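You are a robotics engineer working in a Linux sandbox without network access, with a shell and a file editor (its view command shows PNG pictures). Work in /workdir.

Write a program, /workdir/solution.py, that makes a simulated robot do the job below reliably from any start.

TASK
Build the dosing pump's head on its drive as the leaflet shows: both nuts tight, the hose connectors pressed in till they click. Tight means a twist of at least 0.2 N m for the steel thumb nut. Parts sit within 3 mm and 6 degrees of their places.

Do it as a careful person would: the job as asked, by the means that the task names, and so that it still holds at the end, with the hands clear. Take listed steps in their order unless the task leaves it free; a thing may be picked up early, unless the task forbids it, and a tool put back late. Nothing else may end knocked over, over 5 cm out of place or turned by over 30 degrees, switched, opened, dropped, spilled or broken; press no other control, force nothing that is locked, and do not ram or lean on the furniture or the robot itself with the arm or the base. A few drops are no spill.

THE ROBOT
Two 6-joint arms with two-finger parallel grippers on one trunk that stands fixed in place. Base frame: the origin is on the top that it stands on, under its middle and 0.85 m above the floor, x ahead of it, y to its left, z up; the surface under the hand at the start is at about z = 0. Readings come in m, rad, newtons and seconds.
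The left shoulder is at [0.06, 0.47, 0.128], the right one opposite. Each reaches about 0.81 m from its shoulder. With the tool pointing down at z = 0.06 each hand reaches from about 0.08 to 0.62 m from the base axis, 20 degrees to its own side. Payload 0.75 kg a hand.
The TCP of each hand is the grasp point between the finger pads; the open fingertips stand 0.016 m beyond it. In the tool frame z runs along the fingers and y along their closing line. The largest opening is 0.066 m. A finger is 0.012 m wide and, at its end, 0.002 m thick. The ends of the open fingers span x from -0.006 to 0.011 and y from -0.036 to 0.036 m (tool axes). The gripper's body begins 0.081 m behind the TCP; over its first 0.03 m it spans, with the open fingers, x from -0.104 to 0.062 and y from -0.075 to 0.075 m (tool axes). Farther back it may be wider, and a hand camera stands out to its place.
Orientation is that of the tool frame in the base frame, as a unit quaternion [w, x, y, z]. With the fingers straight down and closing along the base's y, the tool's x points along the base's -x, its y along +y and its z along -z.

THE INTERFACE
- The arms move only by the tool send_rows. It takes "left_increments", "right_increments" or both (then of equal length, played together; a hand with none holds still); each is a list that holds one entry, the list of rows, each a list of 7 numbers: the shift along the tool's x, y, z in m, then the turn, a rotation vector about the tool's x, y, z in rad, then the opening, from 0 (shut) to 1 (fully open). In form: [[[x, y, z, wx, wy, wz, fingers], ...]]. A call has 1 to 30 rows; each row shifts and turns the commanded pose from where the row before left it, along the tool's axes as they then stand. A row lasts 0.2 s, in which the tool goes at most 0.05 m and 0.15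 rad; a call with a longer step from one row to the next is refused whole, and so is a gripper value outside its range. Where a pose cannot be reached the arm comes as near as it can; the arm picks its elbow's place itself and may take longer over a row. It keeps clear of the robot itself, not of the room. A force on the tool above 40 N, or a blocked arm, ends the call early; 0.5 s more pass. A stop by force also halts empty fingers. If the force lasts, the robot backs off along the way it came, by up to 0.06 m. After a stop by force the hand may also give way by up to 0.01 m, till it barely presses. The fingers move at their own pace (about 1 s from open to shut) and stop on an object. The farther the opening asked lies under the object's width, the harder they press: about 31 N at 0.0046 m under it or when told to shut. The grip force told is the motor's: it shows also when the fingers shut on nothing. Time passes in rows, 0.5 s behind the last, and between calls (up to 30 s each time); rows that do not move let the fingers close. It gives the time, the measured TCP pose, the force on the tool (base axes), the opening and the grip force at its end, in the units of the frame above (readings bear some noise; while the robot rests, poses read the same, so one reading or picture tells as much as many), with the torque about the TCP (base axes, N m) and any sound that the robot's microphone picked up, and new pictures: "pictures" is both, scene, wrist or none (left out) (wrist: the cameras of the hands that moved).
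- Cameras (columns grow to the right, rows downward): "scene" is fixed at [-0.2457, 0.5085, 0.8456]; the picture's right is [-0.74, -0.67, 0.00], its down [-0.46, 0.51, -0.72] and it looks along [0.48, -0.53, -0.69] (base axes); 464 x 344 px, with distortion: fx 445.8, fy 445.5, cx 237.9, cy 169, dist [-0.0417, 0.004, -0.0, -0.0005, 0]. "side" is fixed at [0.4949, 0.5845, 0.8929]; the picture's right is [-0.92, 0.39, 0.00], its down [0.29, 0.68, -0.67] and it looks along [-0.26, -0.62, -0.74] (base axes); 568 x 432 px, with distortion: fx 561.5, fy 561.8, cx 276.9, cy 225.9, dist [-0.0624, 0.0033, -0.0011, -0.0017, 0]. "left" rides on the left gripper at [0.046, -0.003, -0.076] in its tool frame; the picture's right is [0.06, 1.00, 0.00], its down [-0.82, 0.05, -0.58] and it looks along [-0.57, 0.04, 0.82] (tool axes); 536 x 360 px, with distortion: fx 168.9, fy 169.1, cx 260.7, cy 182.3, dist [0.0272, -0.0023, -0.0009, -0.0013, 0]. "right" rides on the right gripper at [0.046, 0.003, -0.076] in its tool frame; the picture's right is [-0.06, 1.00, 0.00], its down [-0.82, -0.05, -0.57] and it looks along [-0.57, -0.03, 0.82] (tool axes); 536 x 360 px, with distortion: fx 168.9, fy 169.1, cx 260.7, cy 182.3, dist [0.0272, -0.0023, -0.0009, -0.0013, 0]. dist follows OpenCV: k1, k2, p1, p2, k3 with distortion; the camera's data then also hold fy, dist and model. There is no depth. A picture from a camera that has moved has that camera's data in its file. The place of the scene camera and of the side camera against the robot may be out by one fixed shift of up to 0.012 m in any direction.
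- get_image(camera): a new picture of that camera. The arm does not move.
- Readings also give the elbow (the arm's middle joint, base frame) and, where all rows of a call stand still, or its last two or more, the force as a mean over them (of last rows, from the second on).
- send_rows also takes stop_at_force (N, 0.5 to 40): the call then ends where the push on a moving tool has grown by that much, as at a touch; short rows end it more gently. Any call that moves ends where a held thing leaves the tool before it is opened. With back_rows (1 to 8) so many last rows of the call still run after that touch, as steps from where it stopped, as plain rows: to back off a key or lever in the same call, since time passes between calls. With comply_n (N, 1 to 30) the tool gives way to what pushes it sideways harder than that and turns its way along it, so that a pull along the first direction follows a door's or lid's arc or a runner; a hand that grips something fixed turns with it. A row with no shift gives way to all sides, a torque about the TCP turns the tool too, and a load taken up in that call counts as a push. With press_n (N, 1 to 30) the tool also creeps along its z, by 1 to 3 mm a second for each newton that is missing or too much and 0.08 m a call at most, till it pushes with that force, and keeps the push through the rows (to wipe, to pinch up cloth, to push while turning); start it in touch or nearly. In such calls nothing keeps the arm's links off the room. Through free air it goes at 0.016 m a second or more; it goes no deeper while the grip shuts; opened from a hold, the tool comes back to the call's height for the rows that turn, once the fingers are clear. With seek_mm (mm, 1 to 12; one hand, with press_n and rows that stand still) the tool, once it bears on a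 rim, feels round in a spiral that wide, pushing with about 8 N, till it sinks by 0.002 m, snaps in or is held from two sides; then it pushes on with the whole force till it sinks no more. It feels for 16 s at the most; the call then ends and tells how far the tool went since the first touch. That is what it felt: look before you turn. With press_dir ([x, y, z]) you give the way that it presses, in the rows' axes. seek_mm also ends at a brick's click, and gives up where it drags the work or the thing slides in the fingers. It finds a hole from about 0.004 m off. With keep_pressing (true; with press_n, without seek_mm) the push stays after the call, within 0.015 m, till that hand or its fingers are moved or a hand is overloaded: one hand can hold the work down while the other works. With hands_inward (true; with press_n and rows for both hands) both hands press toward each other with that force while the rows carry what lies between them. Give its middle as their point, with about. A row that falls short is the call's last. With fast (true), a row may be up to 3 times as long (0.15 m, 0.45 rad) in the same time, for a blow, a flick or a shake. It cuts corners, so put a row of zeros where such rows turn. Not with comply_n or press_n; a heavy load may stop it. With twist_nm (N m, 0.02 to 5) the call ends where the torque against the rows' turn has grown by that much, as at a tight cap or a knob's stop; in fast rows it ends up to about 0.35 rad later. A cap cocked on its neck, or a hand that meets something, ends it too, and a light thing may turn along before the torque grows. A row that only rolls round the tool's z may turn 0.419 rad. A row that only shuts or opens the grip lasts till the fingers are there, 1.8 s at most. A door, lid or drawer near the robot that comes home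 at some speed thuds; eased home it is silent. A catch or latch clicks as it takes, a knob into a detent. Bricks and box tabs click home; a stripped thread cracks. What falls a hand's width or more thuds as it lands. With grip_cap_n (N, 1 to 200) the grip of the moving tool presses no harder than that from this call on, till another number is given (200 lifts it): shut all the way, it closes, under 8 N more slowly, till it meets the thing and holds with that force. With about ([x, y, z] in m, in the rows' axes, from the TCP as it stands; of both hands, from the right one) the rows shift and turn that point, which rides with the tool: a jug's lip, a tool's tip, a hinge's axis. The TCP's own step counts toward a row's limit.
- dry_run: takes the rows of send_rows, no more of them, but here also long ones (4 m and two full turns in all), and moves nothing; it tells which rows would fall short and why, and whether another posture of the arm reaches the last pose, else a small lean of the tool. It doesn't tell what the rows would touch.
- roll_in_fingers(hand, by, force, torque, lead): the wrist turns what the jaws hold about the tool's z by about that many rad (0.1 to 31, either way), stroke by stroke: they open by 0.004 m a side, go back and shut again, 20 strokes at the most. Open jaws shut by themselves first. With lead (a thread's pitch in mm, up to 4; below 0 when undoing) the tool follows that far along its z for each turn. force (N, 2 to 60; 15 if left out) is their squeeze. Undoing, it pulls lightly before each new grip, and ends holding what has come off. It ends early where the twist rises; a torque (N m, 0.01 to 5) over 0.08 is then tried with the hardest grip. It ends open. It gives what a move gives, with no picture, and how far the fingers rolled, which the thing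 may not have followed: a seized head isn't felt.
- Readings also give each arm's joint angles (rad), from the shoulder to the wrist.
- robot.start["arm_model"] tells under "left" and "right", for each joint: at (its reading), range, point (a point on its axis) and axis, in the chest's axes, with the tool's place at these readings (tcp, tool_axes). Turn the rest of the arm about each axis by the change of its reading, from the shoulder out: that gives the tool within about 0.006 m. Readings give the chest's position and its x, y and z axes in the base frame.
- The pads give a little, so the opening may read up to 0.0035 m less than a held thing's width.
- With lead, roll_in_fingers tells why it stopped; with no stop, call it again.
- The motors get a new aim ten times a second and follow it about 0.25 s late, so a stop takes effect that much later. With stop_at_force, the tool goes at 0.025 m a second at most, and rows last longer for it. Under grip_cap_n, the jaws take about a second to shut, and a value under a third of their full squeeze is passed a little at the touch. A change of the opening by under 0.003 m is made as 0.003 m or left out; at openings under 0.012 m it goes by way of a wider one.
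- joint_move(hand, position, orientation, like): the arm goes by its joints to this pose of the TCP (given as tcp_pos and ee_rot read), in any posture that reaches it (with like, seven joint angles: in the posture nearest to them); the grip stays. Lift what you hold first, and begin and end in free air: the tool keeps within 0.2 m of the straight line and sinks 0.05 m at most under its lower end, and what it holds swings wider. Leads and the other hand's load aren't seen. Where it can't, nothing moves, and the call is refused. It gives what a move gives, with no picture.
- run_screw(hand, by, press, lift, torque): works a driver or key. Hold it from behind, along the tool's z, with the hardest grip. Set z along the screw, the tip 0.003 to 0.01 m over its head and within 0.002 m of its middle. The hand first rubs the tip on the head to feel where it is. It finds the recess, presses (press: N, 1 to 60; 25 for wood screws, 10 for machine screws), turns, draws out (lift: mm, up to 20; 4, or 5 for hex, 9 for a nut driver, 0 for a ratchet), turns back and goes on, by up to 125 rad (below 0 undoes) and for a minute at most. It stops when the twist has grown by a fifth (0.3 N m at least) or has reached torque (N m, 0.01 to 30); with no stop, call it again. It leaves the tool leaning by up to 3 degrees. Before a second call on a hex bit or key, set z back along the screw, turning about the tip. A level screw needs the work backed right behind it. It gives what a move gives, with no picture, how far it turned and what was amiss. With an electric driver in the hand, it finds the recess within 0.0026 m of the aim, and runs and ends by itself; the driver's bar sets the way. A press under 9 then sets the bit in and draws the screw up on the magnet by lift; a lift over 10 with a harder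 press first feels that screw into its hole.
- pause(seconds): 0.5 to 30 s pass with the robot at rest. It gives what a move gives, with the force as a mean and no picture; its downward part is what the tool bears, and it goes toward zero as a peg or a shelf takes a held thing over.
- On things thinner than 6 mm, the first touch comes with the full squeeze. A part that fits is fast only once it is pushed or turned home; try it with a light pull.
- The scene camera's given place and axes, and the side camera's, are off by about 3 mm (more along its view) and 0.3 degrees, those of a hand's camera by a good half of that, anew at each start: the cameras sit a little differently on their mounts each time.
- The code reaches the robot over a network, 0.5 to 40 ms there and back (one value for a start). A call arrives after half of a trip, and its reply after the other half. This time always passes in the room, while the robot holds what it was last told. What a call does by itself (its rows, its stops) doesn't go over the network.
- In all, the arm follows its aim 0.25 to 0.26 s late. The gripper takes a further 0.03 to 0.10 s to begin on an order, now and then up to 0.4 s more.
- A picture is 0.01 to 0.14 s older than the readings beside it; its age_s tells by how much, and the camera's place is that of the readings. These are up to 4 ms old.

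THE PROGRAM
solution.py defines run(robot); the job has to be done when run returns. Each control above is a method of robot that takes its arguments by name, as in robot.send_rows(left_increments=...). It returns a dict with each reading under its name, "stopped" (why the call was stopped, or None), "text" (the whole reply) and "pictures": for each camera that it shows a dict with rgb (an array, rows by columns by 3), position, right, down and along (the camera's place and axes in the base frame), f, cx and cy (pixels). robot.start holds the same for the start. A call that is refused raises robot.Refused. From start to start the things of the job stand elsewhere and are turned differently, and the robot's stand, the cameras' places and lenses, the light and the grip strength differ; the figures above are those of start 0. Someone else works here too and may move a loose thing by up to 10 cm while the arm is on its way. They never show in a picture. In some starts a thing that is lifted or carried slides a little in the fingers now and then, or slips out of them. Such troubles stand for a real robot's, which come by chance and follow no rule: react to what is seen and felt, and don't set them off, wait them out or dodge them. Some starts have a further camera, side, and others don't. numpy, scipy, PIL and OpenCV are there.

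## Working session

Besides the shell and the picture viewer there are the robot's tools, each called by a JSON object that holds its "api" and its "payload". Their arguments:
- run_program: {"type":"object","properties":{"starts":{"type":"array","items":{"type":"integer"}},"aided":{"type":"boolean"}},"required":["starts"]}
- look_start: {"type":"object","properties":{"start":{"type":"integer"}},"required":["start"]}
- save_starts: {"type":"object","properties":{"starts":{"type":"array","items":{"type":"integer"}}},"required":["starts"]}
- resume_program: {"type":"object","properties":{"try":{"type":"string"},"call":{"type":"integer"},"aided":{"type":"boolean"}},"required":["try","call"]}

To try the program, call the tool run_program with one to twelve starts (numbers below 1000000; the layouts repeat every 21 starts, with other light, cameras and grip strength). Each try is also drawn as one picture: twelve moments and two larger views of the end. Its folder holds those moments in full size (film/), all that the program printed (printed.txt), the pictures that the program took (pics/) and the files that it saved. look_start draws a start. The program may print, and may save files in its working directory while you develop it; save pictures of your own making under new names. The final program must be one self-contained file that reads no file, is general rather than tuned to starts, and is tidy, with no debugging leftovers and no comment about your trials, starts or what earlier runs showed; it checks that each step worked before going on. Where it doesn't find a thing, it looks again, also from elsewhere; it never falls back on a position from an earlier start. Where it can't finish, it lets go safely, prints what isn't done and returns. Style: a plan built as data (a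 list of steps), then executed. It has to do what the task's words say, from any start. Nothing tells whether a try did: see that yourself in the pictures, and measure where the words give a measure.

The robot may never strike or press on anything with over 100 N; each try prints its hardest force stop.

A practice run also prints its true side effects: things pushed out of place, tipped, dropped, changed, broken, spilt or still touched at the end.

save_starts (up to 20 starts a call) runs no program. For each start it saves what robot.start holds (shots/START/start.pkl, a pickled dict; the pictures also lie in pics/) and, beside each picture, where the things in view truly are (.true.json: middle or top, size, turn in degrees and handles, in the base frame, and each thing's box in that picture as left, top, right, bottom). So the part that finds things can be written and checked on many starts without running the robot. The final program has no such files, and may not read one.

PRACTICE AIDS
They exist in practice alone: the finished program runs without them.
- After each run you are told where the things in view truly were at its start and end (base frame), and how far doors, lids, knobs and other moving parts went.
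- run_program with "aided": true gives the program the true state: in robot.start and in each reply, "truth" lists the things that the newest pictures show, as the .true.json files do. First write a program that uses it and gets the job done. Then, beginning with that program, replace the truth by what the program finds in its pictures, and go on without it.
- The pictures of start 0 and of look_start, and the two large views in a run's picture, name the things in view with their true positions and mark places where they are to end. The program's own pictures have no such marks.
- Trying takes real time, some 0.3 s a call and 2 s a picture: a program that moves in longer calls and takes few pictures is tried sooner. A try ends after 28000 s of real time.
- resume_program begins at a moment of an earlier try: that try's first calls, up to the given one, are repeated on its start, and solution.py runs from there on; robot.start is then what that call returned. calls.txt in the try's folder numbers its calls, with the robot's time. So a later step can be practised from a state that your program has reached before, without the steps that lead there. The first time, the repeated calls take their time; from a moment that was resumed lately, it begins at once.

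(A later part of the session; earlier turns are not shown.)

```bash
cd /workdir && cat s/60_plan.py
```

```text
# ---------------------------------------------------------------------------------- planning

FINGER_END, PAD_MIDDLE, PAD_HALF_WIDTH = 18.0, 1.0, 6.0     # in the tool frame
SIGHT = np.array([-.44, 0, .9])                             # from the camera to the pads
APPROACH = 32.0                 # the straight stretch before a grip
HOVER = 24.0                    # the straight stretch before a carried part meets its seat
STEEPEST = 52 * DEG             # the most that the tool leans
EASY, HANDLING = 7.0, 4.0       # costs: of a transfer that leaves nothing to wish, and of gripping once more
ANY_YAW = range(0, 360, 15)
OTHER_END = pose(R=turn(np.pi * Y))


@dataclass(eq=False)
class Part:
    kind: str
    T: np.ndarray
    merit: float = 1.0      # how well it was seen

    @property
    def shape(self):
        return SHAPES[self.kind]

    @property
    def body(self):
        return self.shape, self.T

    @property
    def place(self):
        return self.T[:3, 3]

    @property
    def tilt(self):
        return angle(self.T[:3, 2], Z)

    @property
    def lying(self):
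        return self.kind in ROUND and .4 < self.tilt < np.pi - .4


@dataclass(frozen=True)
class Handle:
    """Where a kind of part is held."""
    centre: tuple       # in the part's frame
    width: float
    dip: float          # how far the fingers' ends may reach below the centre
    play: float         # room beside each finger as it comes down
    yaws: tuple         # of the tool about the part's axis, in degrees
    tilts: tuple        # of the tool about its closing line, either way, in degrees
    skew: float = 0.0   # how far the closing line is from square to the part's axis, in degrees

    @property
    def opening(self):
        return self.width + 2 * self.play


ROUND = ('roller', 'nut', 'connector')
ROUND_TILTS = (0, 7, 15, 30, 42, 45, 48, 60, 75, 82, 90, 98, 105, 120, 132, 135, 138)
HANDLES = {'rotor': Handle((0, 0, 0), 56, 3, 5, ANY_YAW, (0, 12, 24)),
           'disc': Handle((0, 0, 0), 56, 3, 5, ANY_YAW, (0, 12, 24)),
           'roller': Handle((0, 0, 0), 16, 5, 4.5, ANY_YAW, ROUND_TILTS),
           'nut': Handle((0, 0, 2), 25.4, 7, 4.5, ANY_YAW, ROUND_TILTS),
           'cassette': Handle((44, 0, 49), 12, 7, 6, (90, 270), (0, 12, 22, 28, 35)),
           'cover': Handle((0, 0, 19), 18.2, 8, 6, ANY_YAW, (0, 12, 22, 30)),
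           'connector': Handle((0, 0, -2), 13.6, 3, 4.5, ANY_YAW, ROUND_TILTS)}
LYING_HANDLES = HANDLES | {'connector': replace(HANDLES['connector'], dip=5)}
# A round part that lies can also be held by its two ends; yaws and tilts then count from the upright.
END_HANDLES = {kind: Handle((0, 0, 0), width, 5, 4, (90, 270), (0, 5, 10, 14, 20, 30))
               for kind, width in zip(ROUND, (17, 16, 36))}
# If neither will do, it is gripped askew. It turns in the fingers then, but can be laid elsewhere.
SKEW_HANDLES = {kind: [replace(LYING_HANDLES[kind], play=3 + skew / 6, skew=skew, tilts=(0, 5, 10, 14, 18, 25, 35),
                               yaws=(skew, -skew, 180 + skew, 180 - skew)) for skew in (15, 30, 45, 60, 72)]
                for kind in ROUND}
# Grips for cramped places: by how much the pads are set off sideways and upward, and what that costs.
CRAMPED = [(-3, 0, 3), (3, 0, 3), (0, 3, 3)]


@dataclass(eq=False)
class Seat:
    """A place to which a part can be taken."""
    poses: list             # in which the part may sit there
    depth: float = 0.0      # how far above the seat the part begins to engage
    drop: float = 0.0       # how far above the seat it is let go, to slide down by itself
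    lean: float = STEEPEST  # the most that the tool may lean there
    holder: object = None   # the shape against which the part is lined up
    fee: float = 0.0        # for a seat that is hard to see

    def holds(self, part):
        """Whether the part is engaged here."""
        off = part.place - self.poses[0][:3, 3]
        return length(off[:2]) < 2.5 and -9 < off[2] < self.depth + 2


def turned_poses(kind, T, yaws):
    """T turned about the upright by each of the yaws; a roller may also stand on its other end."""
    ends = (np.eye(4), OTHER_END) if kind == 'roller' else (np.eye(4),)
    return [nudged(T, np.r_[0, 0, 0, yaw * DEG * Z]) @ end for end in ends for yaw in yaws]


@dataclass
class Transfer:
    """A way to carry a part to a seat in one grip."""
    arm: Arm
    handle: Handle
    grip: np.ndarray        # the tool's pose in the part's frame
    seat: Seat
    goal: np.ndarray        # the part's pose on the seat
    cost: float


@cache
def hand_points(opening):
    """Points on the hand in the tool frame, and the room that each of them needs."""
    def block(low, high, step):
        grid = np.array(list(product(*(np.linspace(a, b, int((b - a) / step) + 2) for a, b in zip(low, high)))))
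        return grid[(np.isclose(grid, low) | np.isclose(grid, high)).any(1)]

    finger = []
    for back in (0, 4, 8, 13, 18, 24, 31, 39, 47, 55, 63, 74, 86):
        share = min(back / 63, 1)
        finger.append(block((-5 - 23 * share, opening / 2 + 8 * share, FINGER_END - back),
                            (7 + 25 * share, opening / 2 + 3 + 29 * share, FINGER_END - back), 4 + 6 * share))
    finger = np.unique(np.vstack(finger), axis=0)
    points = np.vstack([finger, finger * [1, -1, 1],
                        block((-25, -75, -106), (25, 75, -81), 14),         # rail
                        block((25, -14, -100), (62, 14, -66), 12),          # camera
                        block((-104, -22, -145), (-25, 22, -98), 16),       # bracket
                        block((-35, -32, -215), (35, 32, -106), 24)])       # motors
    return points, np.interp(FINGER_END - points[:, 2], (0, 20, 100), (.8, 2, 5))


def room_shape():
    """The furniture round the work, in the base frame."""
    s = Shape()
    s.box((228, -1000, 0), (590, -535, 170))                # instrument
    s.box((130, 335, 0), (620, 600, 115))                   # glassware
    s.box((440, 335, 0), (620, 600, 185))
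    s.post((0, 0), 52, 0, 600)                              # pole
    for y in (-470, 470):                                   # the arms' feet
        s.post((60, y), 104, 0, 80)
        s.post((60, y), 60, 0, 170)
    return s


def table_shape():
    s = Shape()
    s.box((-1200, -1200, -100), (1200, 1200, 0))
    return s


def leaflet_shape():
    """The leaning sheet: x runs along its foot, y up the sheet and z out of its face."""
    s = Shape()
    s.border(rectangle(210, 148.5, y=148.5), 0, Z, None, 'bright', [30, 20], trim=6, outward=1e-3)
    s.box((-214, -4, -100), (214, 300, 0))
    return s


ROOM, TABLE, LEAFLET = room_shape(), table_shape(), leaflet_shape()
LEANING_BACK = turn(27 * DEG * Y) @ np.array([[0, 0, -1], [-1, 0, 0], [0, 1, 0]])


def gaps(points, needed, bodies, far=24.0):
    """For each body, the least room that the points have beyond what they need."""
    least = np.full(len(bodies), far)
    for i, (shape, T) in enumerate(bodies):
        local, reach = apply(inverse(T), points), (far + needed)[:, None]
        near = ((local > shape.bounds[0] - reach) & (local < shape.bounds[1] + reach)).all(1)
        if near.any():
            least[i] = min(far, (shape.distance(local[near]) - needed[near]).min())
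    return least


def clearances(arm, q, opening, bodies, load=np.zeros((0, 3))):
    """The room to spare between each body and the arm at readings q, with its load's points."""
    tool, _, joints = arm.calibration.links(arm.hand, q)
    points, needed = hand_points(round(opening))
    points = np.vstack([apply(tool, np.vstack([points, load])), np.linspace(joints[2], joints[4], 8)])
    return gaps(points, np.r_[needed, np.zeros(len(load)), np.full(8, 45)], bodies)


def posture_cost(q):
    """Grows as the waist or the elbow nears an end, and as the wrist straightens or nears the end of its roll."""
    arm = 70 * max(q[0] - 1.28, 0) + 8 * max(.7 - q[2], 0) + 3 * max(q[2] - 2.5, 0)
    return arm + 4 * max(.6 - q[4], 0) + 3 * max(abs(q[5]) - 2.3, 0) + .2 * abs(q[5]) + .3 * abs(q[3])


def levelled(T):
    """The pose of a round part, turned about its own axis so that its y is level."""
    z = T[:3, 2]
    y = unit(np.cross(Z, z))
    return pose(T[:3, 3], straightened([np.cross(y, z), y, z]))


def grips(part):
    """Handles, poses of the tool in the part's frame and their costs; the cheapest come first."""
    side, found = (LYING_HANDLES if part.lying else HANDLES)[part.kind], []
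    ways = [(side, (0, 180) if part.lying else side.yaws, np.eye(3), 0)]
    if part.lying:
        ways += [(handle, handle.yaws, turn(-np.pi / 2 * Y), 7 + handle.skew / 20 if handle.skew else 2)
                 for handle in (END_HANDLES[part.kind], *SKEW_HANDLES[part.kind])]
    for handle, yaws, frame, fee in ways:
        for tilt, yaw in product({*handle.tilts, *np.negative(handle.tilts)}, yaws):
            R = frame @ facing(yaw * DEG, tilt * DEG)
            axes = part.T[:3, :3] @ R
            lean, standing = angle(axes[:, 2], -Z), abs(wrap(tilt * DEG, np.pi))
            if lean > STEEPEST or abs(axes[2, 1]) > .35:
                continue
            slant = max(standing * (standing < STEEPEST), lean * part.lying)    # of the fingers against the ground
            end_on = part.lying and abs(R[2] @ SIGHT) > .87                     # as the camera would see it
            for aside, up, cost in [(0, 0, 0)] + CRAMPED * bool(part.kind in ROUND and handle is side and lean < .55):
                beyond = (handle.dip - up - PAD_HALF_WIDTH * np.sin(slant)) / np.cos(slant)
                place = handle.centre - R @ [PAD_MIDDLE + aside, 0, FINGER_END - beyond]
                found.append((handle, pose(place, R), fee + cost + end_on + slant / (15 * DEG)))
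    return sorted(found, key=lambda grip: grip[2])


def stops(kind, lying):
    """Seats on the board at which a part can be set down to be gripped anew."""
    if kind == 'connector' and not lying:
        return [Seat(turned_poses(kind, pose((*hole, BLOCK_TOP + 8.3)), ANY_YAW), depth=10, drop=1.5,
                     holder=Group([(BLOCK, np.eye(4))]), fee=fee)
                for hole, fee in zip(BLOCK_HOLES, (0, 4))]
    rest = next(rest for rest in RESTS[kind] if rest.tilt == 90 * lying)
    spots = [pose((x, y, BOARD_TOP + rest.height), rest.axes(0))
             for y in (-135, 135, -190, 190, -245, 245) for x in (-10, -70, 50)]
    if lying or kind == 'cassette':
        return [Seat(turned_poses(kind, spot, [yaw])) for spot in spots for yaw in range(0, 360, 45)]
    return [Seat(turned_poses(kind, spot, range(0, 360, 30))) for spot in spots]


class Planner:
    """Finds grips and routes for one part among the other bodies, shunning tool poses at which it has failed."""

    def __init__(self, arms, bodies, shunned):
        self.arms, self.bodies, self.shunned, self.known, self.grips = arms, bodies, shunned, {}, cache(grips)

    def stance(self, arm, tool, away, opening, bound):
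        """The cost of taking up the tool pose from a place that is shifted by away; infinite if it can't be."""
        key = (arm.hand, opening, *np.round(tool[:3, 3], 1), *np.round(np.r_[tool[:3, :3].ravel(), away], 2))
            self.known[key] = self._stance(arm, tool, away, opening)
        cost, approach = self.known[key]
        if approach and cost < bound:
            self.known[key] = cost if arm.stays_clear(approach) else np.inf, None
        return self.known[key][0]

    def _stance(self, arm, tool, away, opening):
        q = arm.solve(tool)
        outer = None if q is None else arm.solve(shifted(tool, away), q, margin=.05)
        if outer is None or (inner := clearances(arm, q, opening, self.bodies)).min() < 0:
            return np.inf, None
        way = min(clearances(arm, p, opening, self.bodies).min() for p in ((q + outer) / 2, outer))
        beneath = (TABLE, BLOCK, BOARD) if ground(apply(tool, FINGER_END * Z)) else (TABLE,)
        if (room := min((inner + [6 * (shape in beneath) for shape, _ in self.bodies]).min(), way)) < 0:
            return np.inf, None
        failures = sum(length(twist_to(tool, T) * [1, 1, 1, 50, 50, 50]) < 20 for T in self.shunned)
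        unfolded = np.r_[outer[:2], min(outer[2], FOLDED - .3), outer[3:]]
        approach = [*np.linspace(arm.q, unfolded, 12)[1:], *np.linspace(unfolded, outer, 6)[1:], q]
        cost = max(posture_cost(q), posture_cost(outer)) + 12 / (2 + room) + 2 * failures
        return cost, approach if q[2] > FOLDED else None

    def direct(self, part, seat):
        """The cheapest route of one transfer, or None."""
        best, bound, goals, away = None, np.inf, np.array(seat.poses), (seat.depth - seat.drop + HOVER) * Z
        for (handle, grip, cost), arm in product(self.grips(part), self.arms):
            if cost + 1 >= bound:
                break
            up = goals[:, 2] @ grip
            fitting = (up[:, 2] < -np.cos(seat.lean)) & (abs(up[:, 1]) < .1)
            if not fitting.any():
                continue
            pick = part.T @ grip
            cost += self.stance(arm, pick, -APPROACH * pick[:3, 2], handle.opening, bound - cost)
            for goal in goals[fitting & (cost < bound)]:
                put = shifted(goal, seat.drop * Z) @ grip
                total = cost + .2 * angle(pick[:3, 0], put[:3, 0])
                if total < bound:
                    total += self.stance(arm, put, away, handle.opening, bound + 1 - total)
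                    if total < bound + 1:
                        best, bound = Transfer(arm, handle, grip, seat, goal, total), total - 1
        return best and [best]

    def is_free(self, kind, seat):
        points = apply(seat.poses[0], np.vstack([SHAPES[kind].skin, HANDLES[kind].centre]))
        room = gaps(points, np.zeros(len(points)), self.bodies)
        return (room > [-1 - seat.depth if shape in (TABLE, BOARD, BLOCK) else 12 for shape, _ in self.bodies]).all()

    def by_way_of(self, part, seats, onward):
        """Up to three routes that lead to one of the seats, and from there on as onward plans them."""
        firsts = (self.direct(part, seat) for seat in seats if self.is_free(part.kind, seat))
        routes = (first + rest for first in firsts if first and (rest := onward(Part(part.kind, first[0].goal))))
        return list(islice(routes, 3))

    def route(self, part, seat):
        """The cheapest transfers that take the part to the seat: at once, or stood up, or first laid anew."""
        def cheapest(routes):
            return min(filter(None, routes), key=route_cost, default=None)

        def stood(part):
            return cheapest(self.by_way_of(part, stops(part.kind, False), lambda part: self.direct(part, seat)))

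        if part.lying:
            part.T = levelled(part.T)
        best = self.direct(part, seat)
        if route_cost(best) > EASY + HANDLING:
            best = cheapest([best, stood(part)])
        if part.kind in ROUND and route_cost(best) > 2.5 * (EASY + HANDLING):
            best = cheapest([best, *self.by_way_of(part, stops(part.kind, True), stood)])
        return best


def route_cost(route):
    return sum(transfer.cost + transfer.seat.fee + HANDLING for transfer in route) if route else np.inf


def plan_travel(arm, goal, opening, bodies, load):
    """A path to the goal's posture that goes as high as it must to keep clear, while the fingers take the opening."""
    def raised(q, height):
        while arm.tool_at(q)[2, 3] < height and q[1] > -1.2:
            q = q - [0, .04, .02 * (q[2] > FOLDED), 0, -.03 * (q[4] < 1.9), 0]
        return q

    def room(q, fingers_moving):
        widths = np.linspace(opening, arm.opening, 1 + fingers_moving * round(abs(opening - arm.opening) / 20))
        return min(clearances(arm, q, width, bodies, load).min() for width in widths)

    def wanted(q):
        """Near either end of the way, less room has to do."""
        return min(20, *(least + .25 * length(arm.tool_at(q)[:3, 3] - place) for place, least in ends))

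    start, options = arm.q, []
    ends = [(arm.tool_at(q)[:3, 3], room(q, q is start) - 2) for q in (start, goal)]
    for height in (0, 90, 130, 170, 210, 250, 300):
        up, over = raised(start, height), raised(goal, height)
        path = [q for a, b in ((start, up), (up, over), (over, goal)) if a is not b for q in arm.sweep(b, a)]
        postures = [q for a, b in zip([start] + path, path) for q in np.linspace(a, b, 4)[1:]]
        rooms = np.array([room(q, i < 21) for i, q in enumerate(postures)])
        lack = length(np.maximum([wanted(q) for q in postures] - rooms, 0))
        if rooms.min() > min(1, *(least - 2 for _, least in ends)) and arm.stays_clear(path):
            options.append((lack, path))
            if lack < 1:
                break
    if not options:
        raise Failed('there is no clear way for the hand')
    lack, path = min(options, key=lambda option: option[0])
    if lack >= 1: dbg('   tight way', lack, len(options), [round(e[1]) for e in ends])  #D
    return path
```

```bash
cd /workdir && cat t34.py && python3 t34.py 031 032 | tail -60
```

```text
import re,sys,glob,collections
stat=collections.defaultdict(list)
for d in sorted(sum((glob.glob(f'runs/{r}_start*') for r in sys.argv[1:]),[])):
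    key=None; taps=[]
    def flush():
        if key and taps: stat[key].append((d.split('start')[1],taps[:]))
    for l in open(d+'/dbg.txt'):
        m=re.search(r"== route (\w+).*?\[\('(\w+)', [^,]*, \[([-\d.]+), ([-\d.]+), ([-\d.]+)\], (\d+)\)",l)
        if m:
            flush(); taps=[]; k=m[1]
            if k=='connector': k+=' block' if float(m[4])<-200 and 25<float(m[5])<40 else ' port' if float(m[5])>100 else ' table'
            elif float(m[5])<60: k+=' stop'
            key=k
        m=re.search(r'tap .* sunk ([-\d.]+) off .*, ([-\d.]+)\]',l)
        if m: taps.append((float(m[1]),float(m[2])))
    flush()
for k,v in stat.items():
    print(k,len(v),'taps',sorted(collections.Counter(len(t) for _,t in v).items()),'| miss forces',[round(f) for _,t in v for s,f in t[:-1]], '| last sunk',sorted(round(t[-1][0],1) for _,t in v)[:6])
for k,v in stat.items():
    for s,t in v:
        if len(t)>3 or t[-1][0]<2.9: print(k,s,t)
rotor 24 taps [(1, 23), (2, 1)] | miss forces [13] | last sunk [3.1, 5.2, 5.4, 5.5, 5.9, 6.0]
roller 96 taps [(1, 91), (2, 4), (3, 1)] | miss forces [14, 11, 12, 16, 12, 13] | last sunk [4.1, 4.8, 5.1, 5.2, 5.5, 5.6]
disc 24 taps [(1, 23), (3, 1)] | miss forces [12, 5] | last sunk [4.5, 4.8, 4.9, 5.1, 5.6, 5.6]
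cassette 24 taps [(1, 15), (2, 4), (4, 2), (7, 1), (10, 1), (12, 1)] | miss forces [-2, 5, 10, 1, 0, 1, 6, 5, 6, 5, 6, 3, 2, 3, 5, 4, 4, 5, 4, 3, 11, 7, 9, 4, 3, 8, 9, -2, 3, 4, 4, 4, 4, 4, 5, 6] | last sunk [3.0, 3.2, 3.4, 3.8, 4.3, 5.1]
cover 24 taps [(1, 22), (2, 2)] | miss forces [1, 1] | last sunk [4.2, 5.0, 5.3, 6.1, 6.3, 6.5]
nut 47 taps [(1, 47)] | miss forces [] | last sunk [3.8, 4.1, 4.1, 4.2, 4.2, 4.2]
connector block 49 taps [(1, 40), (2, 4), (3, 3), (4, 1), (5, 1)] | miss forces [24, 24, 23, 24, 27, 25, 4, 27, 25, 5, 20, 23, 20, 19, 20, 23, 22] | last sunk [-0.3, 0.7, 1.3, 2.0, 2.7, 2.7]
connector port 43 taps [(1, 30), (2, 13)] | miss forces [5, 16, 8, 19, 14, 5, 16, 5, 14, 16, 18, 15, 6] | last sunk [2.7, 3.0, 3.0, 3.0, 3.1, 3.3]
cassette 65 [(-0.5, -1.8), (1.25, 4.6), (0.81, 10.0), (9.42, 1.3)]
cassette 67 [(1.46, 0.7), (1.05, 0.4), (-1.87, 1.2), (8.63, 0.5)]
cassette 82 [(0.54, 4.7), (-0.74, 6.2), (-0.5, 3.0), (0.78, 2.5), (-1.27, 3.3), (-0.73, 4.7), (7.25, 0.4)]
cassette 85 [(-0.18, 3.9), (0.42, 4.2), (-0.86, 5.0), (-0.44, 4.3), (0.14, 3.3), (-0.24, 10.7), (0.24, 7.3), (-0.11, 9.4), (-0.47, 4.0), (-0.07, 3.4), (-0.32, 7.7), (4.27, -0.5)]
cassette 98 [(-0.87, -1.7), (-0.99, 2.8), (-0.88, 4.0), (-1.08, 3.6), (-1.1, 4.1), (-1.06, 3.9), (-1.53, 4.4), (-1.62, 4.9), (-1.23, 6.1), (7.08, -2.8)]
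connector block 54 [(0.75, 23.6), (1.33, 24.4), (1.29, 19.2)]
connector block 61 [(0.27, 22.8), (-0.67, 23.5), (-0.31, 26.1)]
connector block 61 [(-0.36, 27.4), (-0.11, 25.4), (0.67, 23.1)]
connector block 85 [(6.47, 4.9), (2.74, 16.9)]
connector block 97 [(1.04, 20.1), (1.29, 22.8), (1.34, 19.6), (2.01, 19.4), (2.74, 18.4)]
connector block 97 [(1.24, 20.2), (1.23, 22.7), (1.58, 21.8), (2.03, 21.1)]
connector port 90 [(2.74, 4.5)]
```

```bash
cd /workdir && cat s/30_vision.py && cat off.py
```

```text
# ------------------------------------------------------------------------------------ vision

# Two convex pieces that enclose one open finger, in the tool frame.
FINGER_HULLS = [np.array(hull, float) for hull in (
    [(-4, 33.6, 18), (6, 33.6, 19), (-4, 37, 18), (8, 37, 18), (13, 48.5, -8), (9, 40, -41), (12, 60, -35),
     (-21, 42, -55), (-21, 64, -50), (-8, 45, -5)],
    [(9, 40, -38), (12, 62, -35), (22, 42, -50), (22, 66, -50), (19, 41, -42), (19, 66, -42), (22, 42, -58),
     (22, 66, -58), (-22, 42, -58), (-22, 42, -52), (-18, 42, -72), (16, 42, -72), (16, 66, -72)])]
FULL_OPENING = 66.0
SEEN = .45      # what fits with this score is taken to be there
SURE = .66      # a fit with this score is no chance likeness


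class View:
    """A picture together with the pose T of the camera that took it."""

    def __init__(self, picture, T):
        red, green, blue = cv2.split(np.asarray(picture['rgb']).astype(np.float32))
        self.image = cv2.merge([red, green, blue, np.maximum(green - np.maximum(red, blue), -10)])
        self.focal = np.array([picture['f'], picture.get('fy', picture['f'])], float)
        self.centre = np.array([picture['cx'], picture['cy']], float)
        self.lens = np.array(picture.get('dist', np.zeros(5)), float)
        self.covered = np.zeros(self.image.shape[:2], np.uint8)
        self.T, self.tool, self.located, self.agreement = T, None, False, 0.0

    @property
    def eye(self):
        return self.T[:3, 3]

    def anchor(self, T):
        """Corrects the poses of camera and tool so that what seemed to have the pose T lies at the origin."""
        self.T, self.tool, self.located = inverse(T) @ self.T, inverse(T) @ self.tool, True

    def cover_fingers(self, tool, opening):
        for hull, side in product(FINGER_HULLS, (1, -1)):
            corners = self.project(apply(tool, (hull - (FULL_OPENING - opening) / 2 * Y) * [1, side, 1]))
            cv2.fillConvexPoly(self.covered, cv2.convexHull(np.round(corners).astype(np.int32)), 1)
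        self.covered = cv2.dilate(self.covered, np.ones((7, 7), np.uint8))

    def project(self, points):
        local = (points - self.eye) @ self.T[:3, :3]
        depth = np.maximum(local[..., 2], 1)
        x, y = local[..., 0] / depth, local[..., 1] / depth
        square = np.minimum(x * x + y * y, 6)
        k1, k2, p1, p2 = self.lens[:4]
        radial = 1 + k1 * square + k2 * square ** 2
        return np.stack([x * radial + 2 * p1 * x * y + p2 * (square + 2 * x * x),
                         y * radial + 2 * p2 * x * y + p1 * (square + 2 * y * y)], -1) * self.focal + self.centre

    def rays(self, pixels):
        matrix = np.array([[self.focal[0], 0, self.centre[0]], [0, self.focal[1], self.centre[1]], [0, 0, 1]])
        flat = cv2.undistortPoints(np.array(pixels, float).reshape(-1, 1, 2), matrix, self.lens).reshape(-1, 2)
        return unit(np.c_[flat, np.ones(len(flat))] @ self.T[:3, :3].T)

    def on_level(self, pixels, z):
        rays = self.rays(pixels)
        return self.eye + rays * ((z - self.eye[2]) / np.minimum(rays[:, 2], -1e-3))[:, None]

    def shows(self, points, blockers=()):
        """Which points lie in the picture, behind neither the fingers nor the blockers."""
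        pixels = self.project(points)
        seen = ((points - self.eye) @ self.T[:3, 2] > 20) & (pixels > 3).all(-1)
        seen &= (pixels < np.array(self.covered.shape[::-1]) - 4).all(-1)
        seen[seen] = self.covered[pixels[seen][:, 1].astype(int), pixels[seen][:, 0].astype(int)] == 0
        for shape, T in blockers:
            back = inverse(T)
            seen[seen] = ~shape.hides(apply(back, points[seen]), apply(back, self.eye), 0.7)
        return seen

    def colours(self, pixels):
        pixels = pixels.astype(np.float32)
        return cv2.remap(self.image, pixels[..., 0], pixels[..., 1], cv2.INTER_CUBIC, borderMode=cv2.BORDER_REPLICATE)

    def tints(self, points, cue):
        """How strongly the picture has the cue's colour at each point, for its brightness there."""
        colours = self.colours(self.project(points)[None])[0]
        return colours @ CUE_WEIGHTS[CUE[cue]] / (colours[:, :3].mean(1) + 1)

    def nearest_edges(self, pixels, normals, cues, reach):
        """Looks along each normal for an edge of the right kind: how far off it is, and how strong."""
        steps = np.arange(-reach - 2, reach + 2.01, .5)
        across = pixels[:, None] + steps[None, :, None] * normals[:, None]
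        along = (normals[:, ::-1] * [1, -1])[:, None]
        profile = (self.colours(across - along) + self.colours(across) + self.colours(across + along)) / 3
        fall = -2 * gaussian_filter1d(profile, 1.2, axis=1, order=1, mode='nearest')
        answer = (fall * CUE_WEIGHTS[cues][:, None]).sum(2)
        plain, stripe = cues == CUE['any'], cues == CUE['stripe']
        answer[plain] = np.sqrt((fall[plain, :, :3] ** 2).mean(2))
        answer[stripe] = -8 * gaussian_filter1d(profile[stripe, :, :3].mean(2), 2, axis=1, order=2, mode='nearest')
        before, here, after, steps = answer[:, 3:-5], answer[:, 4:-4], answer[:, 5:-3], steps[4:-4]
        merit = np.where((here > before) & (here >= after), np.sqrt(np.maximum(here, 0)), 0)
        best = (merit * np.exp(-(steps / reach) ** 2)).argmax(1)
        before, here, after, merit = (a[np.arange(len(best)), best] for a in (before, here, after, merit))
        fine = .25 * np.clip((after - before) / np.maximum(2 * here - before - after, 1e-6), -1, 1)
        return steps[best] + fine, np.where(merit > 0, here, 0)

    def match(self, shape, T, blockers, reach):
        """Pairs the shape's visible edge points with edges in the picture."""
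        eye = apply(inverse(T), self.eye)
        points, along, out, cues = shape.contour(eye)
        seen = self.shows(apply(T, points), blockers) & ~shape.hides(points, eye, -0.6)
        if seen.sum() < 4:
            return None
        points = points[seen]
        pixels = self.project(apply(T, points))
        normals = unit((self.project(apply(T, points + .1 * along[seen])) - pixels)[:, ::-1] * [1, -1])
        normals *= np.sign(((self.project(apply(T, points + .1 * out[seen])) - pixels) * normals).sum(1))[:, None]
        offsets, strength = self.nearest_edges(pixels, normals, cues[seen], reach)
        return points, pixels + offsets[:, None] * normals, normals, np.clip((strength - 1.5) / 5, 0, 1)


@dataclass
class Fit:
    T: np.ndarray
    score: float          # share of the visible edge points that met an edge in the picture
    count: int            # number of visible edge points
    weight: np.ndarray    # what the edges alone tell about the twist: inverse covariance
    pull: np.ndarray      # ... and the weight times the twist that they still ask for

    @property
    def merit(self):
        return self.score ** 2 * self.count

    @property
    def firm(self):
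        """Whether other things can be measured against the shape."""
        return self.count > 20 and self.score > SEEN

    @property
    def seen(self):
        """Whether the shape is there; the fewer the points, the more of them may meet edges by chance."""
        return self.count > 10 and self.score > .25 + 1.1 / np.sqrt(self.count)


def fit_shape(shape, start, views, prior, reaches, blockers=(), pivot=(0, 0, 0), guess=None):
    """Moves the shape from its start until its edges lie on those in the pictures.

    prior is the covariance of the twist about pivot, a point in the shape's frame. The search
    begins at guess, if there is one.
    """
    anchor, back = start @ pose(pivot), pose(-np.array(pivot, float))
    stiffness, here = np.linalg.inv(prior), anchor if guess is None else guess @ pose(pivot)
    weight, pull, hits = np.zeros((6, 6)), np.zeros(6), np.zeros(0)
    for reach in reaches:
        matches = [(view, view.match(shape, here @ back, blockers, reach)) for view in views]
        matches = [(view, found) for view, found in matches if found]
        if not matches:
            return Fit(start, 0.0, 0, np.zeros((6, 6)), np.zeros(6))
        for tolerance in np.maximum(reach * np.array([.5, .35, .25]), .45):
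            rows, misses, trust = [], [], []
            for view, (points, pixels, normals, strength) in matches:
                points = apply(here @ back, points)
                seen = view.project(points)
                slope = ((view.project(points + .01 * np.eye(3)[:, None]) - seen) * normals).sum(2).T / .01
                rows.append(np.c_[slope, np.cross(points - here[:3, 3], slope)])
                misses.append(((pixels - seen) * normals).sum(1))
                trust.append(strength)
            rows, misses, trust = np.vstack(rows), np.concatenate(misses), np.concatenate(trust)
            hits = trust / (1 + (misses / .9) ** 4)
            trust = trust / (1 + (misses / tolerance) ** 2) ** 2 / (2 * tolerance) ** 2
            weight, pull = rows.T @ (trust[:, None] * rows), rows.T @ (trust * misses)
            step = np.linalg.solve(weight + stiffness, pull + stiffness @ twist_to(here, anchor))
            here, pull = nudged(here, step), pull - weight @ step
    return Fit(here @ back, float(hits.mean()), len(hits), weight, pull)
"""offline access to a run: job state + views"""
from dev import *
import dev
def state(run,n):
    class U(pickle.Unpickler):
        def persistent_load(s,p): return getattr(dev,p)
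        def find_class(s,m,nm):
            return getattr(dev,nm) if hasattr(dev,nm) and not m.startswith(('numpy','builtins')) else super().find_class(m,nm)
    job=Job.__new__(Job); job.__dict__.update(U(open(f'/workdir/runs/{run}/state_{n}.pkl','rb')).load())
    job.done=[s for s in PLAN if s.name in job.done]; job.load=None
    return job
def shot_at(L,i):
    while not L[i-1][2].get('pictures'): i-=1
    h=L[i-1][1]['camera']; j=i-1
    while L[j][0]=='get_image': j-=1
    r=L[j][2]; return Shot(h,L[i-1][2]['pictures'][h],np.array(r[h+'_joint angles'])[JOINTS],1000*r[h+'_opening']),L[i-1][2].get('truth')
def things(t): return t['things'] if isinstance(t,dict) else t
def frame(st):
    d=[t for t in things(st['truth']) if t['name']=='pump drive'][0]; yaw=(d['yaw']+90)*DEG
    return inverse(pose(np.r_[d['centre'][:2],0]*1000+5*turn(yaw*Z)[:,0],turn(yaw*Z)))
```

```bash
cd /workdir && for r in 032_start85 032_start98 032_start82; do echo == $r; awk '/== route cassette/{f=1} /== route cover/{f=0} f' runs/$r/dbg.txt | grep -B2 ' tap ' | grep -v '^--' | cut -c1-230 | head -40; done
```

```text
== 032_start85
[183 218]    load 0.8 holder 0.49/16 [ 0.1  0.1 -0. ] 0.0 fit 0.82/103 [ 0.1 -0.  -0.1] [ 0.  -0.1  0.1] at [  1.1   0.2 130.7] TRUE-est [ 0.2 -1.2 -0.2] tilt 1/0
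[185 219]    load 0.73 holder 0.55/18 [-0.2  0.1 -0. ] -0.1 fit 0.83/104 [ 0.1 -0.1 -0. ] [ 0.  -0.1  0.1] at [  0.8   0.4 126.2] TRUE-est [ 0.2 -0.7 -0.7] tilt 0/1
[185 219]    tap (0, 0) sunk -0.18 off [0.8 0.4] [8.7, -12.6, 3.9]
[193 224]    load 0.81 holder 0.55/15 [-0.  0. -0.] -0.1 fit 0.82/104 [ 0.1 -0.1 -0. ] [ 0.  -0.1  0.2] at [  0.3  -0.3 129.6] TRUE-est [-0.3 -0.7 -0.1] tilt 1/0
[195 225]    load 0.76 holder 0.63/17 [ 0.3  0.  -0. ] -0.0 fit 0.82/105 [ 0.1 -0.1 -0. ] [ 0.2 -0.1  0.2] at [ -0.3   0.2 125.6] TRUE-est [ 0.3 -1.5 -0.1] tilt 0/0
[195 225]    tap (0, 0) sunk 0.42 off [-0.3  0.2] [10.0, -12.2, 4.2]
[203 230]    load 0.8 holder 0.52/16 [-0.2  0.   0. ] -0.2 fit 0.82/105 [ 0.1 -0.1 -0. ] [ 0.1 -0.1  0.3] at [  1.9  -1.  130.3] TRUE-est [-0.  -1.1  0.1] tilt 0/0
[205 231]    load 0.83 holder 0.56/17 [ 0.1  0.  -0. ] -0.0 fit 0.82/105 [ 0.1 -0.1 -0. ] [0.3 0.  0.3] at [  1.4  -0.4 126.9] TRUE-est [ 0.7 -0.9 -0.3] tilt 0/1
[205 231]    tap (0.7, 0) sunk -0.86 off [ 1.4 -0.4] [10.9, -12.3, 5.0]
[209 233]    load 0.85 holder 0.58/16 [-0.1  0.1 -0. ] -0.1 fit 0.82/105 [ 0.1 -0.1  0. ] [0.3 0.  0.3] at [ -1.2   0.5 129.4] TRUE-est [ 0.1 -0.5  0.1] tilt 1/0
[211 235]    load 0.83 holder 0.51/16 [-0.2  0.   0. ] -0.1 fit 0.80/104 [ 0.1 -0.1  0. ] [0.6 0.2 0.3] at [ -0.5  -1.8 126.4] TRUE-est [-0.3 -0.6  0.1] tilt 0/1
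[211 235]    tap (-0.7, 0) sunk -0.44 off [-0.5 -1.8] [11.5, -12.3, 4.3]
[217 238]    load 0.79 holder 0.43/15 [-0.3 -0.   0. ] -0.2 fit 0.81/104 [ 0.1 -0.1 -0. ] [0.6 0.3 0.3] at [ -0.4   0.4 131.3] TRUE-est [ 0.4 -1.5  0.1] tilt 0/0
[219 240]    load 0.78 holder 0.55/16 [-0.3 -0.   0. ] -0.2 fit 0.81/104 [ 0.1 -0.1 -0. ] [0.7 0.4 0.3] at [ -0.4  -0.2 125.9] TRUE-est [ 0.3 -1.  -0.4] tilt 0/0
[219 240]    tap (0, 0.7) sunk 0.14 off [-0.4 -0.2] [9.8, -12.2, 3.3]
[223 242]    load 0.74 holder 0.23/13 [ 0.1  0.  -0. ] -0.0 fit 0.82/104 [ 0.1 -0.1  0. ] [0.7 0.4 0.3] at [ -0.6  -0.4 133.9] TRUE-est [-0.4 -1.8 -0.4] tilt 0/0
[225 244]    load 0.78 holder 0.38/16 [ 0.2  0.1 -0. ] -0.1 fit 0.80/102 [-0.3 -0.1  0.4] [1.6 0.9 0.2] at [ -0.2  -4.1 126.2] TRUE-est [ 0.8 -0.3  0.1] tilt 1/1
[225 244]    tap (0, -0.7) sunk -0.24 off [-0.2 -4.1] [6.0, -4.4, 10.7]
[231 247]    load 0.79 holder 0.44/17 [ 0.3  0.1 -0. ] 0.1 fit 0.83/103 [-0.1 -0.1  0.4] [1.  0.9 0.3] at [  1.1   0.3 129. ] TRUE-est [-0.1 -0.4  0.5] tilt 0/0
[233 249]    load 0.74 holder 0.44/18 [ 0.6  0.2 -0. ] 0.2 fit 0.80/101 [-0.2 -0.1  0.4] [1.6 0.8 0.2] at [  1.2  -0.7 125.8] TRUE-est [ 0.2 -0.7 -0.4] tilt 1/1
[233 249]    tap (1, 1) sunk 0.24 off [ 1.2 -0.7] [4.2, -4.7, 7.3]
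[241 253]    load 0.78 holder 0.33/14 [ 0.3  0.3 -0. ] -0.2 fit 0.84/103 [-0.1 -0.1  0.4] [1.  0.8 0.4] at [ -2.2  -2.6 129.4] TRUE-est [ 0.2 -0.7  0.1] tilt 0/0
[243 254]    load 0.75 holder 0.31/16 [ 0.2  0.2 -0. ] -0.2 fit 0.83/102 [-0.2 -0.1  0.5] [1.8 1.2 0.2] at [ -1.4  -3.5 126.1] TRUE-est [-0.1 -0.9  0.2] tilt 1/1
[243 254]    tap (-1, -1) sunk -0.11 off [-1.4 -3.5] [5.1, -4.3, 9.4]
[249 258]    load 0.75 holder 0.38/15 [ 0.2  0.1 -0. ] -0.1 fit 0.84/104 [-0.1 -0.1  0.4] [1.  1.1 0.3] at [  0.8  -1.2 131. ] TRUE-est [ 0.3 -0.9 -0.6] tilt 1/0
[251 259]    load 0.8 holder 0.47/18 [ 0.2  0.1 -0. ] -0.0 fit 0.85/104 [-0.1 -0.1  0.3] [0.9 1.1 0.3] at [  1.6  -1.3 126.5] TRUE-est [ 0.5 -1.1  0. ] tilt 0/1
[251 259]    tap (1, -1) sunk -0.47 off [ 1.6 -1.3] [10.3, -12.7, 4.0]
[259 264]    load 0.82 holder 0.47/13 [ 0.3  0.1 -0. ] -0.0 fit 0.86/104 [-0.1 -0.1  0.4] [0.9 1.  0.4] at [ -1.7   2.1 131. ] TRUE-est [-0.3 -0.3 -0.4] tilt 1/0
[261 266]    load 0.79 holder 0.47/15 [ 0.6  0.2 -0. ] 0.2 fit 0.85/104 [-0.1 -0.   0.4] [0.8 1.  0.4] at [ -1.7  -0.9 126.1] TRUE-est [-0.3 -0.6  0.4] tilt 0/1
[261 266]    tap (-1, 1) sunk -0.07 off [-1.7 -0.9] [-1.5, 4.6, 3.4]
[265 268]    load 0.78 holder 0.22/5 [-0.2  0.   0. ] -0.2 fit 0.85/104 [-0.1 -0.   0.3] [0.8 1.  0.4] at [  1.7   0.3 133.6] TRUE-est [-0.7 -1.5 -0.2] tilt 0/0
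[267 270]    load 0.76 holder 0.38/16 [ 0.4  0.1 -0. ] -0.0 fit 0.86/105 [-0.2 -0.1  0.5] [1.  1.2 0.3] at [  1.1  -3.4 126.3] TRUE-est [ 0.9 -1.   0.2] tilt 0/1
[267 270]    tap (1.8, 0) sunk -0.32 off [ 1.1 -3.4] [4.3, -2.7, 7.7]
[273 273]    load 0.79 holder 0.49/14 [ 0.6  0.2 -0. ] 0.2 fit 0.85/105 [-0.2 -0.1  0.5] [0.9 1.2 0.4] at [ -1.3   0.6 129. ] TRUE-est [-0.6 -0.6  0.5] tilt 1/0
[275 275]    load 0.73 holder 0.66/18 [ 0.2 -0.   0. ] -0.1 fit 0.86/105 [-0.1 -0.   0.4] [0.8 1.2 0.4] at [ -0.8   0.7 121.7] TRUE-est [-0.  -1.  -0.2] tilt 0/1
[275 275]    tap (-1.8, 0) sunk 4.27 off [-0.8  0.7] [10.1, -15.1, -0.5]
== 032_start98
[387 388]    load 0.82 holder 0.57/18 [ 0.1 -0.1  0. ] -0.2 fit 0.90/104 [ 0.1  0.  -0. ] [-0.  0. -0.] at [  2.3  -1.  130.5] TRUE-est [ 1.7 -1.4 -1. ] tilt 0/1
[389 390]    load 0.86 holder 0.77/21 [ 0. -0. -0.] -0.1 fit 0.88/105 [0.1 0.  0.1] [ 0.1  0.  -0.1] at [ -1.3  -1.1 126.9] TRUE-est [ 2.3 -1.1 -0.4] tilt 0/0
[389 390]    tap (0, 0) sunk -0.87 off [-1.3 -1.1] [4.2, -3.4, -1.7]
[397 395]    load 0.74 holder 0.70/18 [-0.1 -0.1  0. ] -0.3 fit 0.89/105 [ 0.1  0.  -0.1] [-0.  -0.1 -0.1] at [  1.8   0.8 127.7] TRUE-est [ 2.1 -1.8 -1.2] tilt 1/0
[399 396]    load 0.74 holder 0.66/20 [-0.1 -0.   0. ] -0.2 fit 0.87/105 [ 0.1 -0.  -0.1] [-0.  -0.1 -0.1] at [  1.1   0.9 127. ] TRUE-est [ 1.1 -1.3 -0.4] tilt 0/1
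[399 396]    tap (0, 0) sunk -0.99 off [1.1 0.9] [10.6, -11.6, 2.8]
[407 401]    load 0.84 holder 0.67/19 [ 0.1 -0.1  0. ] -0.2 fit 0.89/105 [ 0.1  0.  -0. ] [ 0.  -0.1 -0.1] at [ -0.7  -0.2 128. ] TRUE-est [ 1.7 -1.7 -0.5] tilt 1/0
[409 402]    load 0.78 holder 0.69/18 [ 0.2  0.  -0. ] -0.2 fit 0.88/102 [ 0.3 -0.1 -0. ] [ 0.6  0.2 -0.1] at [ -0.2   0.1 126.9] TRUE-est [ 2.  -1.3 -1.4] tilt 1/0
[409 402]    tap (0.7, 0) sunk -0.88 off [-0.2  0.1] [11.7, -14.7, 4.0]
[417 407]    load 0.87 holder 0.70/17 [ 0.1 -0.   0. ] -0.2 fit 0.87/102 [ 0.2 -0.   0.1] [ 0.6  0.2 -0.1] at [ -2.2  -0.7 128.1] TRUE-est [ 2.1 -1.3 -0.6] tilt 1/0
[419 408]    load 0.77 holder 0.65/19 [ 0.1 -0.   0. ] -0.1 fit 0.87/102 [ 0.1 -0.  -0.2] [ 0.5  0.3 -0.1] at [  1.4  -1.  127.1] TRUE-est [ 1.4 -1.3 -0.6] tilt 1/1
[419 408]    tap (-0.7, 0) sunk -1.08 off [ 1.4 -1. ] [12.3, -17.2, 3.6]
[423 411]    load 0.76 holder 0.65/18 [ 0.1 -0.1  0. ] -0.2 fit 0.88/102 [ 0.2 -0.   0. ] [ 0.6  0.3 -0.1] at [  0.5   0.7 127.5] TRUE-est [ 1.4 -1.7 -1. ] tilt 1/0
[425 412]    load 0.79 holder 0.69/18 [ 0.1 -0.1  0. ] -0.2 fit 0.87/102 [ 0.1 -0.   0. ] [ 0.6  0.3 -0.1] at [  0.7  -0.8 127.1] TRUE-est [ 1.5 -1.5 -0.6] tilt 0/1
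[425 412]    tap (0, 0.7) sunk -1.1 off [ 0.7 -0.8] [13.8, -17.4, 4.1]
[431 417]    load 0.75 holder 0.55/20 [ 0.2 -0.   0. ] -0.1 fit 0.47/104 [-0.3  0.1  0. ] [-0.   1.  -0.7] at [  1.7  -2.6 125.2] TRUE-est [1.  0.6 1.2] tilt 3/1
[431 417]      slid 0.88 [ 0.2 -0.2 -0.6] 1 TRUE-est [ 2.  -1.5 -0.9] tilt 3/3
[431 417]    tap (0, -0.7) sunk -1.06 off [-0.4 -0.7] [-1.9, 3.4, 3.9]
[435 419]    load 0.79 holder 0.72/18 [ 0.2 -0.1  0. ] -0.2 fit 0.88/99 [0.1 0.2 0.2] [-1.1 -0.6  0.3] at [  1.    0.3 127.3] TRUE-est [ 2.  -1.3 -0.8] tilt 0/0
[437 421]    load 0.81 holder 0.70/18 [ 0.1  0.  -0. ] -0.1 fit 0.89/99 [0.1 0.2 0.2] [-1.2 -0.5  0.3] at [  1.6  -0.1 127.5] TRUE-est [ 2.3 -2.2 -1. ] tilt 1/1
[437 421]    tap (1, 1) sunk -1.53 off [ 1.6 -0.1] [12.5, -15.1, 4.4]
[445 425]    load 0.9 holder 0.69/16 [ 0.2 -0.  -0. ] -0.1 fit 0.87/100 [0.  0.2 0.2] [-1.4 -0.5  0.4] at [ -1.   -2.2 127.6] TRUE-est [ 2.  -1.7 -1.1] tilt 0/0
[447 427]    load 0.88 holder 0.60/16 [ 0.1 -0.  -0. ] -0.1 fit 0.88/100 [0.1 0.2 0.2] [-1.3 -0.5  0.3] at [ -1.1  -2.7 127.6] TRUE-est [ 2.  -1.6 -1.1] tilt 1/1
[447 427]    tap (-1, -1) sunk -1.62 off [-1.1 -2.7] [12.3, -16.0, 4.9]
[455 431]    load 0.89 holder 0.67/14 [ 0.1  0.  -0. ] -0.1 fit 0.88/100 [0.1 0.1 0.2] [-1.5 -0.5  0.4] at [ -1.8  -1.5 129.4] TRUE-est [ 1.7 -1.5 -0.9] tilt 1/0
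[457 433]    load 0.89 holder 0.67/15 [ 0.  0. -0.] -0.1 fit 0.88/99 [0.1 0.1 0.3] [-1.3 -0.1  0.1] at [ -1.2  -2.5 127.2] TRUE-est [ 1.7 -1.7 -0.8] tilt 1/1
[457 433]    tap (1, -1) sunk -1.23 off [-1.2 -2.5] [11.7, -15.8, 6.1]
[461 436]    load 0.81 holder 0.71/17 [ 0.1 -0.   0. ] -0.2 fit 0.88/100 [0.1 0.1 0.3] [-1.3 -0.2  0.1] at [ -1.    0.9 126.9] TRUE-est [ 1.8 -1.7 -0.4] tilt 1/0
[463 437]    load 0.75 holder 0.82/17 [ 0.   0.1 -0. ] -0.2 fit 0.88/100 [0.1 0.1 0.2] [-1.6 -0.2  0.3] at [ -0.9   1.1 118.9] TRUE-est [ 1.  -2.3 -0.4] tilt 0/0
[463 437]    tap (-1, 1) sunk 7.08 off [-0.9  1.1] [8.5, -10.9, -2.8]
== 032_start82
[198 225]    load 0.78 holder 0.53/16 [ 0.5 -0.1  0. ] -0.1 fit 0.52/126 [ 0.1 -0.  -0. ] [0.3 0.8 0.1] at [ -0.4   1.  125.5] TRUE-est [ 0.3 -1.7  0. ] tilt 0/1
[198 225]      slid 0.53 [ 0.2 -0.1  0.2] 1 TRUE-est [ 0.4 -1.8  0.3] tilt 0/1
[198 225]    tap (0, 0) sunk 0.54 off [-0.4  1. ] [10.6, -15.2, 4.7]
[206 230]      slid 0.52 [-0.1 -0.1  0.1] 1 TRUE-est [ 0.4 -1.7 -0.2] tilt 1/0
[208 232]    load 0.82 holder 0.42/8 [0.5 0.  0. ] -0.5 fit 0.56/125 [ 0.  -0.1 -0. ] [0.5 1.1 0.2] at [  1.8   0.2 126.7] TRUE-est [ 0.4 -1.3 -0.2] tilt 1/1
[208 232]    tap (0, 0) sunk -0.74 off [1.8 0.2] [11.3, -14.9, 6.2]
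[212 234]    load 0.84 holder 0.70/7 [0.4 0.1 0. ] -0.9 fit 0.58/125 [ 0.  -0.1  0. ] [0.5 1.  0.2] at [  0.2  -0.1 126.1] TRUE-est [-0.3 -0.8 -0.6] tilt 0/0
[214 235]    load 0.83 holder 0.55/6 [ 0.6 -0.   0. ] -0.3 fit 0.59/125 [ 0.  -0.1  0. ] [0.5 1.1 0.2] at [  0.2   0.4 126.5] TRUE-est [ 0.7 -1.7 -0. ] tilt 1/1
[214 235]    tap (0.7, 0) sunk -0.5 off [0.2 0.4] [9.7, -14.5, 3.0]
[218 238]    load 0.91 holder 0.68/4 [0.5 0.  0. ] -0.5 fit 0.57/125 [-0.  -0.1  0. ] [0.5 1.1 0.2] at [ -0.9  -0.2 131.9] TRUE-est [ 0.9 -1.8 -0.4] tilt 0/0
[220 239]    load 0.74 holder 0.40/9 [0.6 0.  0. ] -0.5 fit 0.59/124 [-0.  -0.2  0.1] [0.8 1.6 0.2] at [ -0.1   0.8 125.2] TRUE-est [-0.1 -1.7 -0.8] tilt 0/0
[220 239]    tap (-0.7, 0) sunk 0.78 off [-0.1  0.8] [11.1, -15.1, 2.5]
[228 244]    load 0.86 holder 0.00/0 [0. 0. 0.] 0.0 fit 0.57/125 [-0.  -0.1  0.1] [0.8 1.6 0.2] at [ -0.3  -0.5 129.4] TRUE-est [ 0.4 -1.5 -0.9] tilt 0/0
[230 246]    load 0.86 holder 0.47/6 [0.5 0.  0. ] -0.5 fit 0.59/125 [-0.  -0.1  0.1] [0.8 1.6 0.2] at [  0.   -1.3 127.3] TRUE-est [ 1.  -1.1  0.2] tilt 1/1
[230 246]    tap (0, 0.7) sunk -1.27 off [ 0.  -1.3] [10.8, -14.0, 3.3]
[236 249]    load 0.89 holder 0.56/5 [ 0.6 -0.   0. ] -0.0 fit 0.59/125 [-0.  -0.1  0.1] [0.7 1.6 0.2] at [ -0.7  -0.6 130.3] TRUE-est [ 0.8 -1.4 -0.8] tilt 0/0
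[238 250]    load 0.86 holder 0.33/7 [0.2 0.  0. ] -0.4 fit 0.61/124 [-0.  -0.2  0.1] [0.8 1.8 0.2] at [  0.8  -2.  126.7] TRUE-est [-0.1 -1.3 -0.3] tilt 1/1
[238 250]    tap (0, -0.7) sunk -0.73 off [ 0.8 -2. ] [10.2, -14.4, 4.7]
[246 255]    load 0.9 holder 0.00/0 [0. 0. 0.] 0.0 fit 0.61/125 [-0.1 -0.2  0.1] [0.7 1.8 0.3] at [ -0.2   0.6 131.7] TRUE-est [ 0.1 -1.7 -0.2] tilt 0/0
[248 256]    load 0.71 holder 0.52/19 [ 0.7  0.  -0. ] -0.0 fit 0.60/125 [-0.  -0.1  0.1] [0.7 1.8 0.2] at [  0.    1.1 118.7] TRUE-est [-0.1 -1.  -0.3] tilt 0/0
[248 256]    tap (1, 1) sunk 7.25 off [0.  1.1] [12.1, -16.6, 0.4]
```

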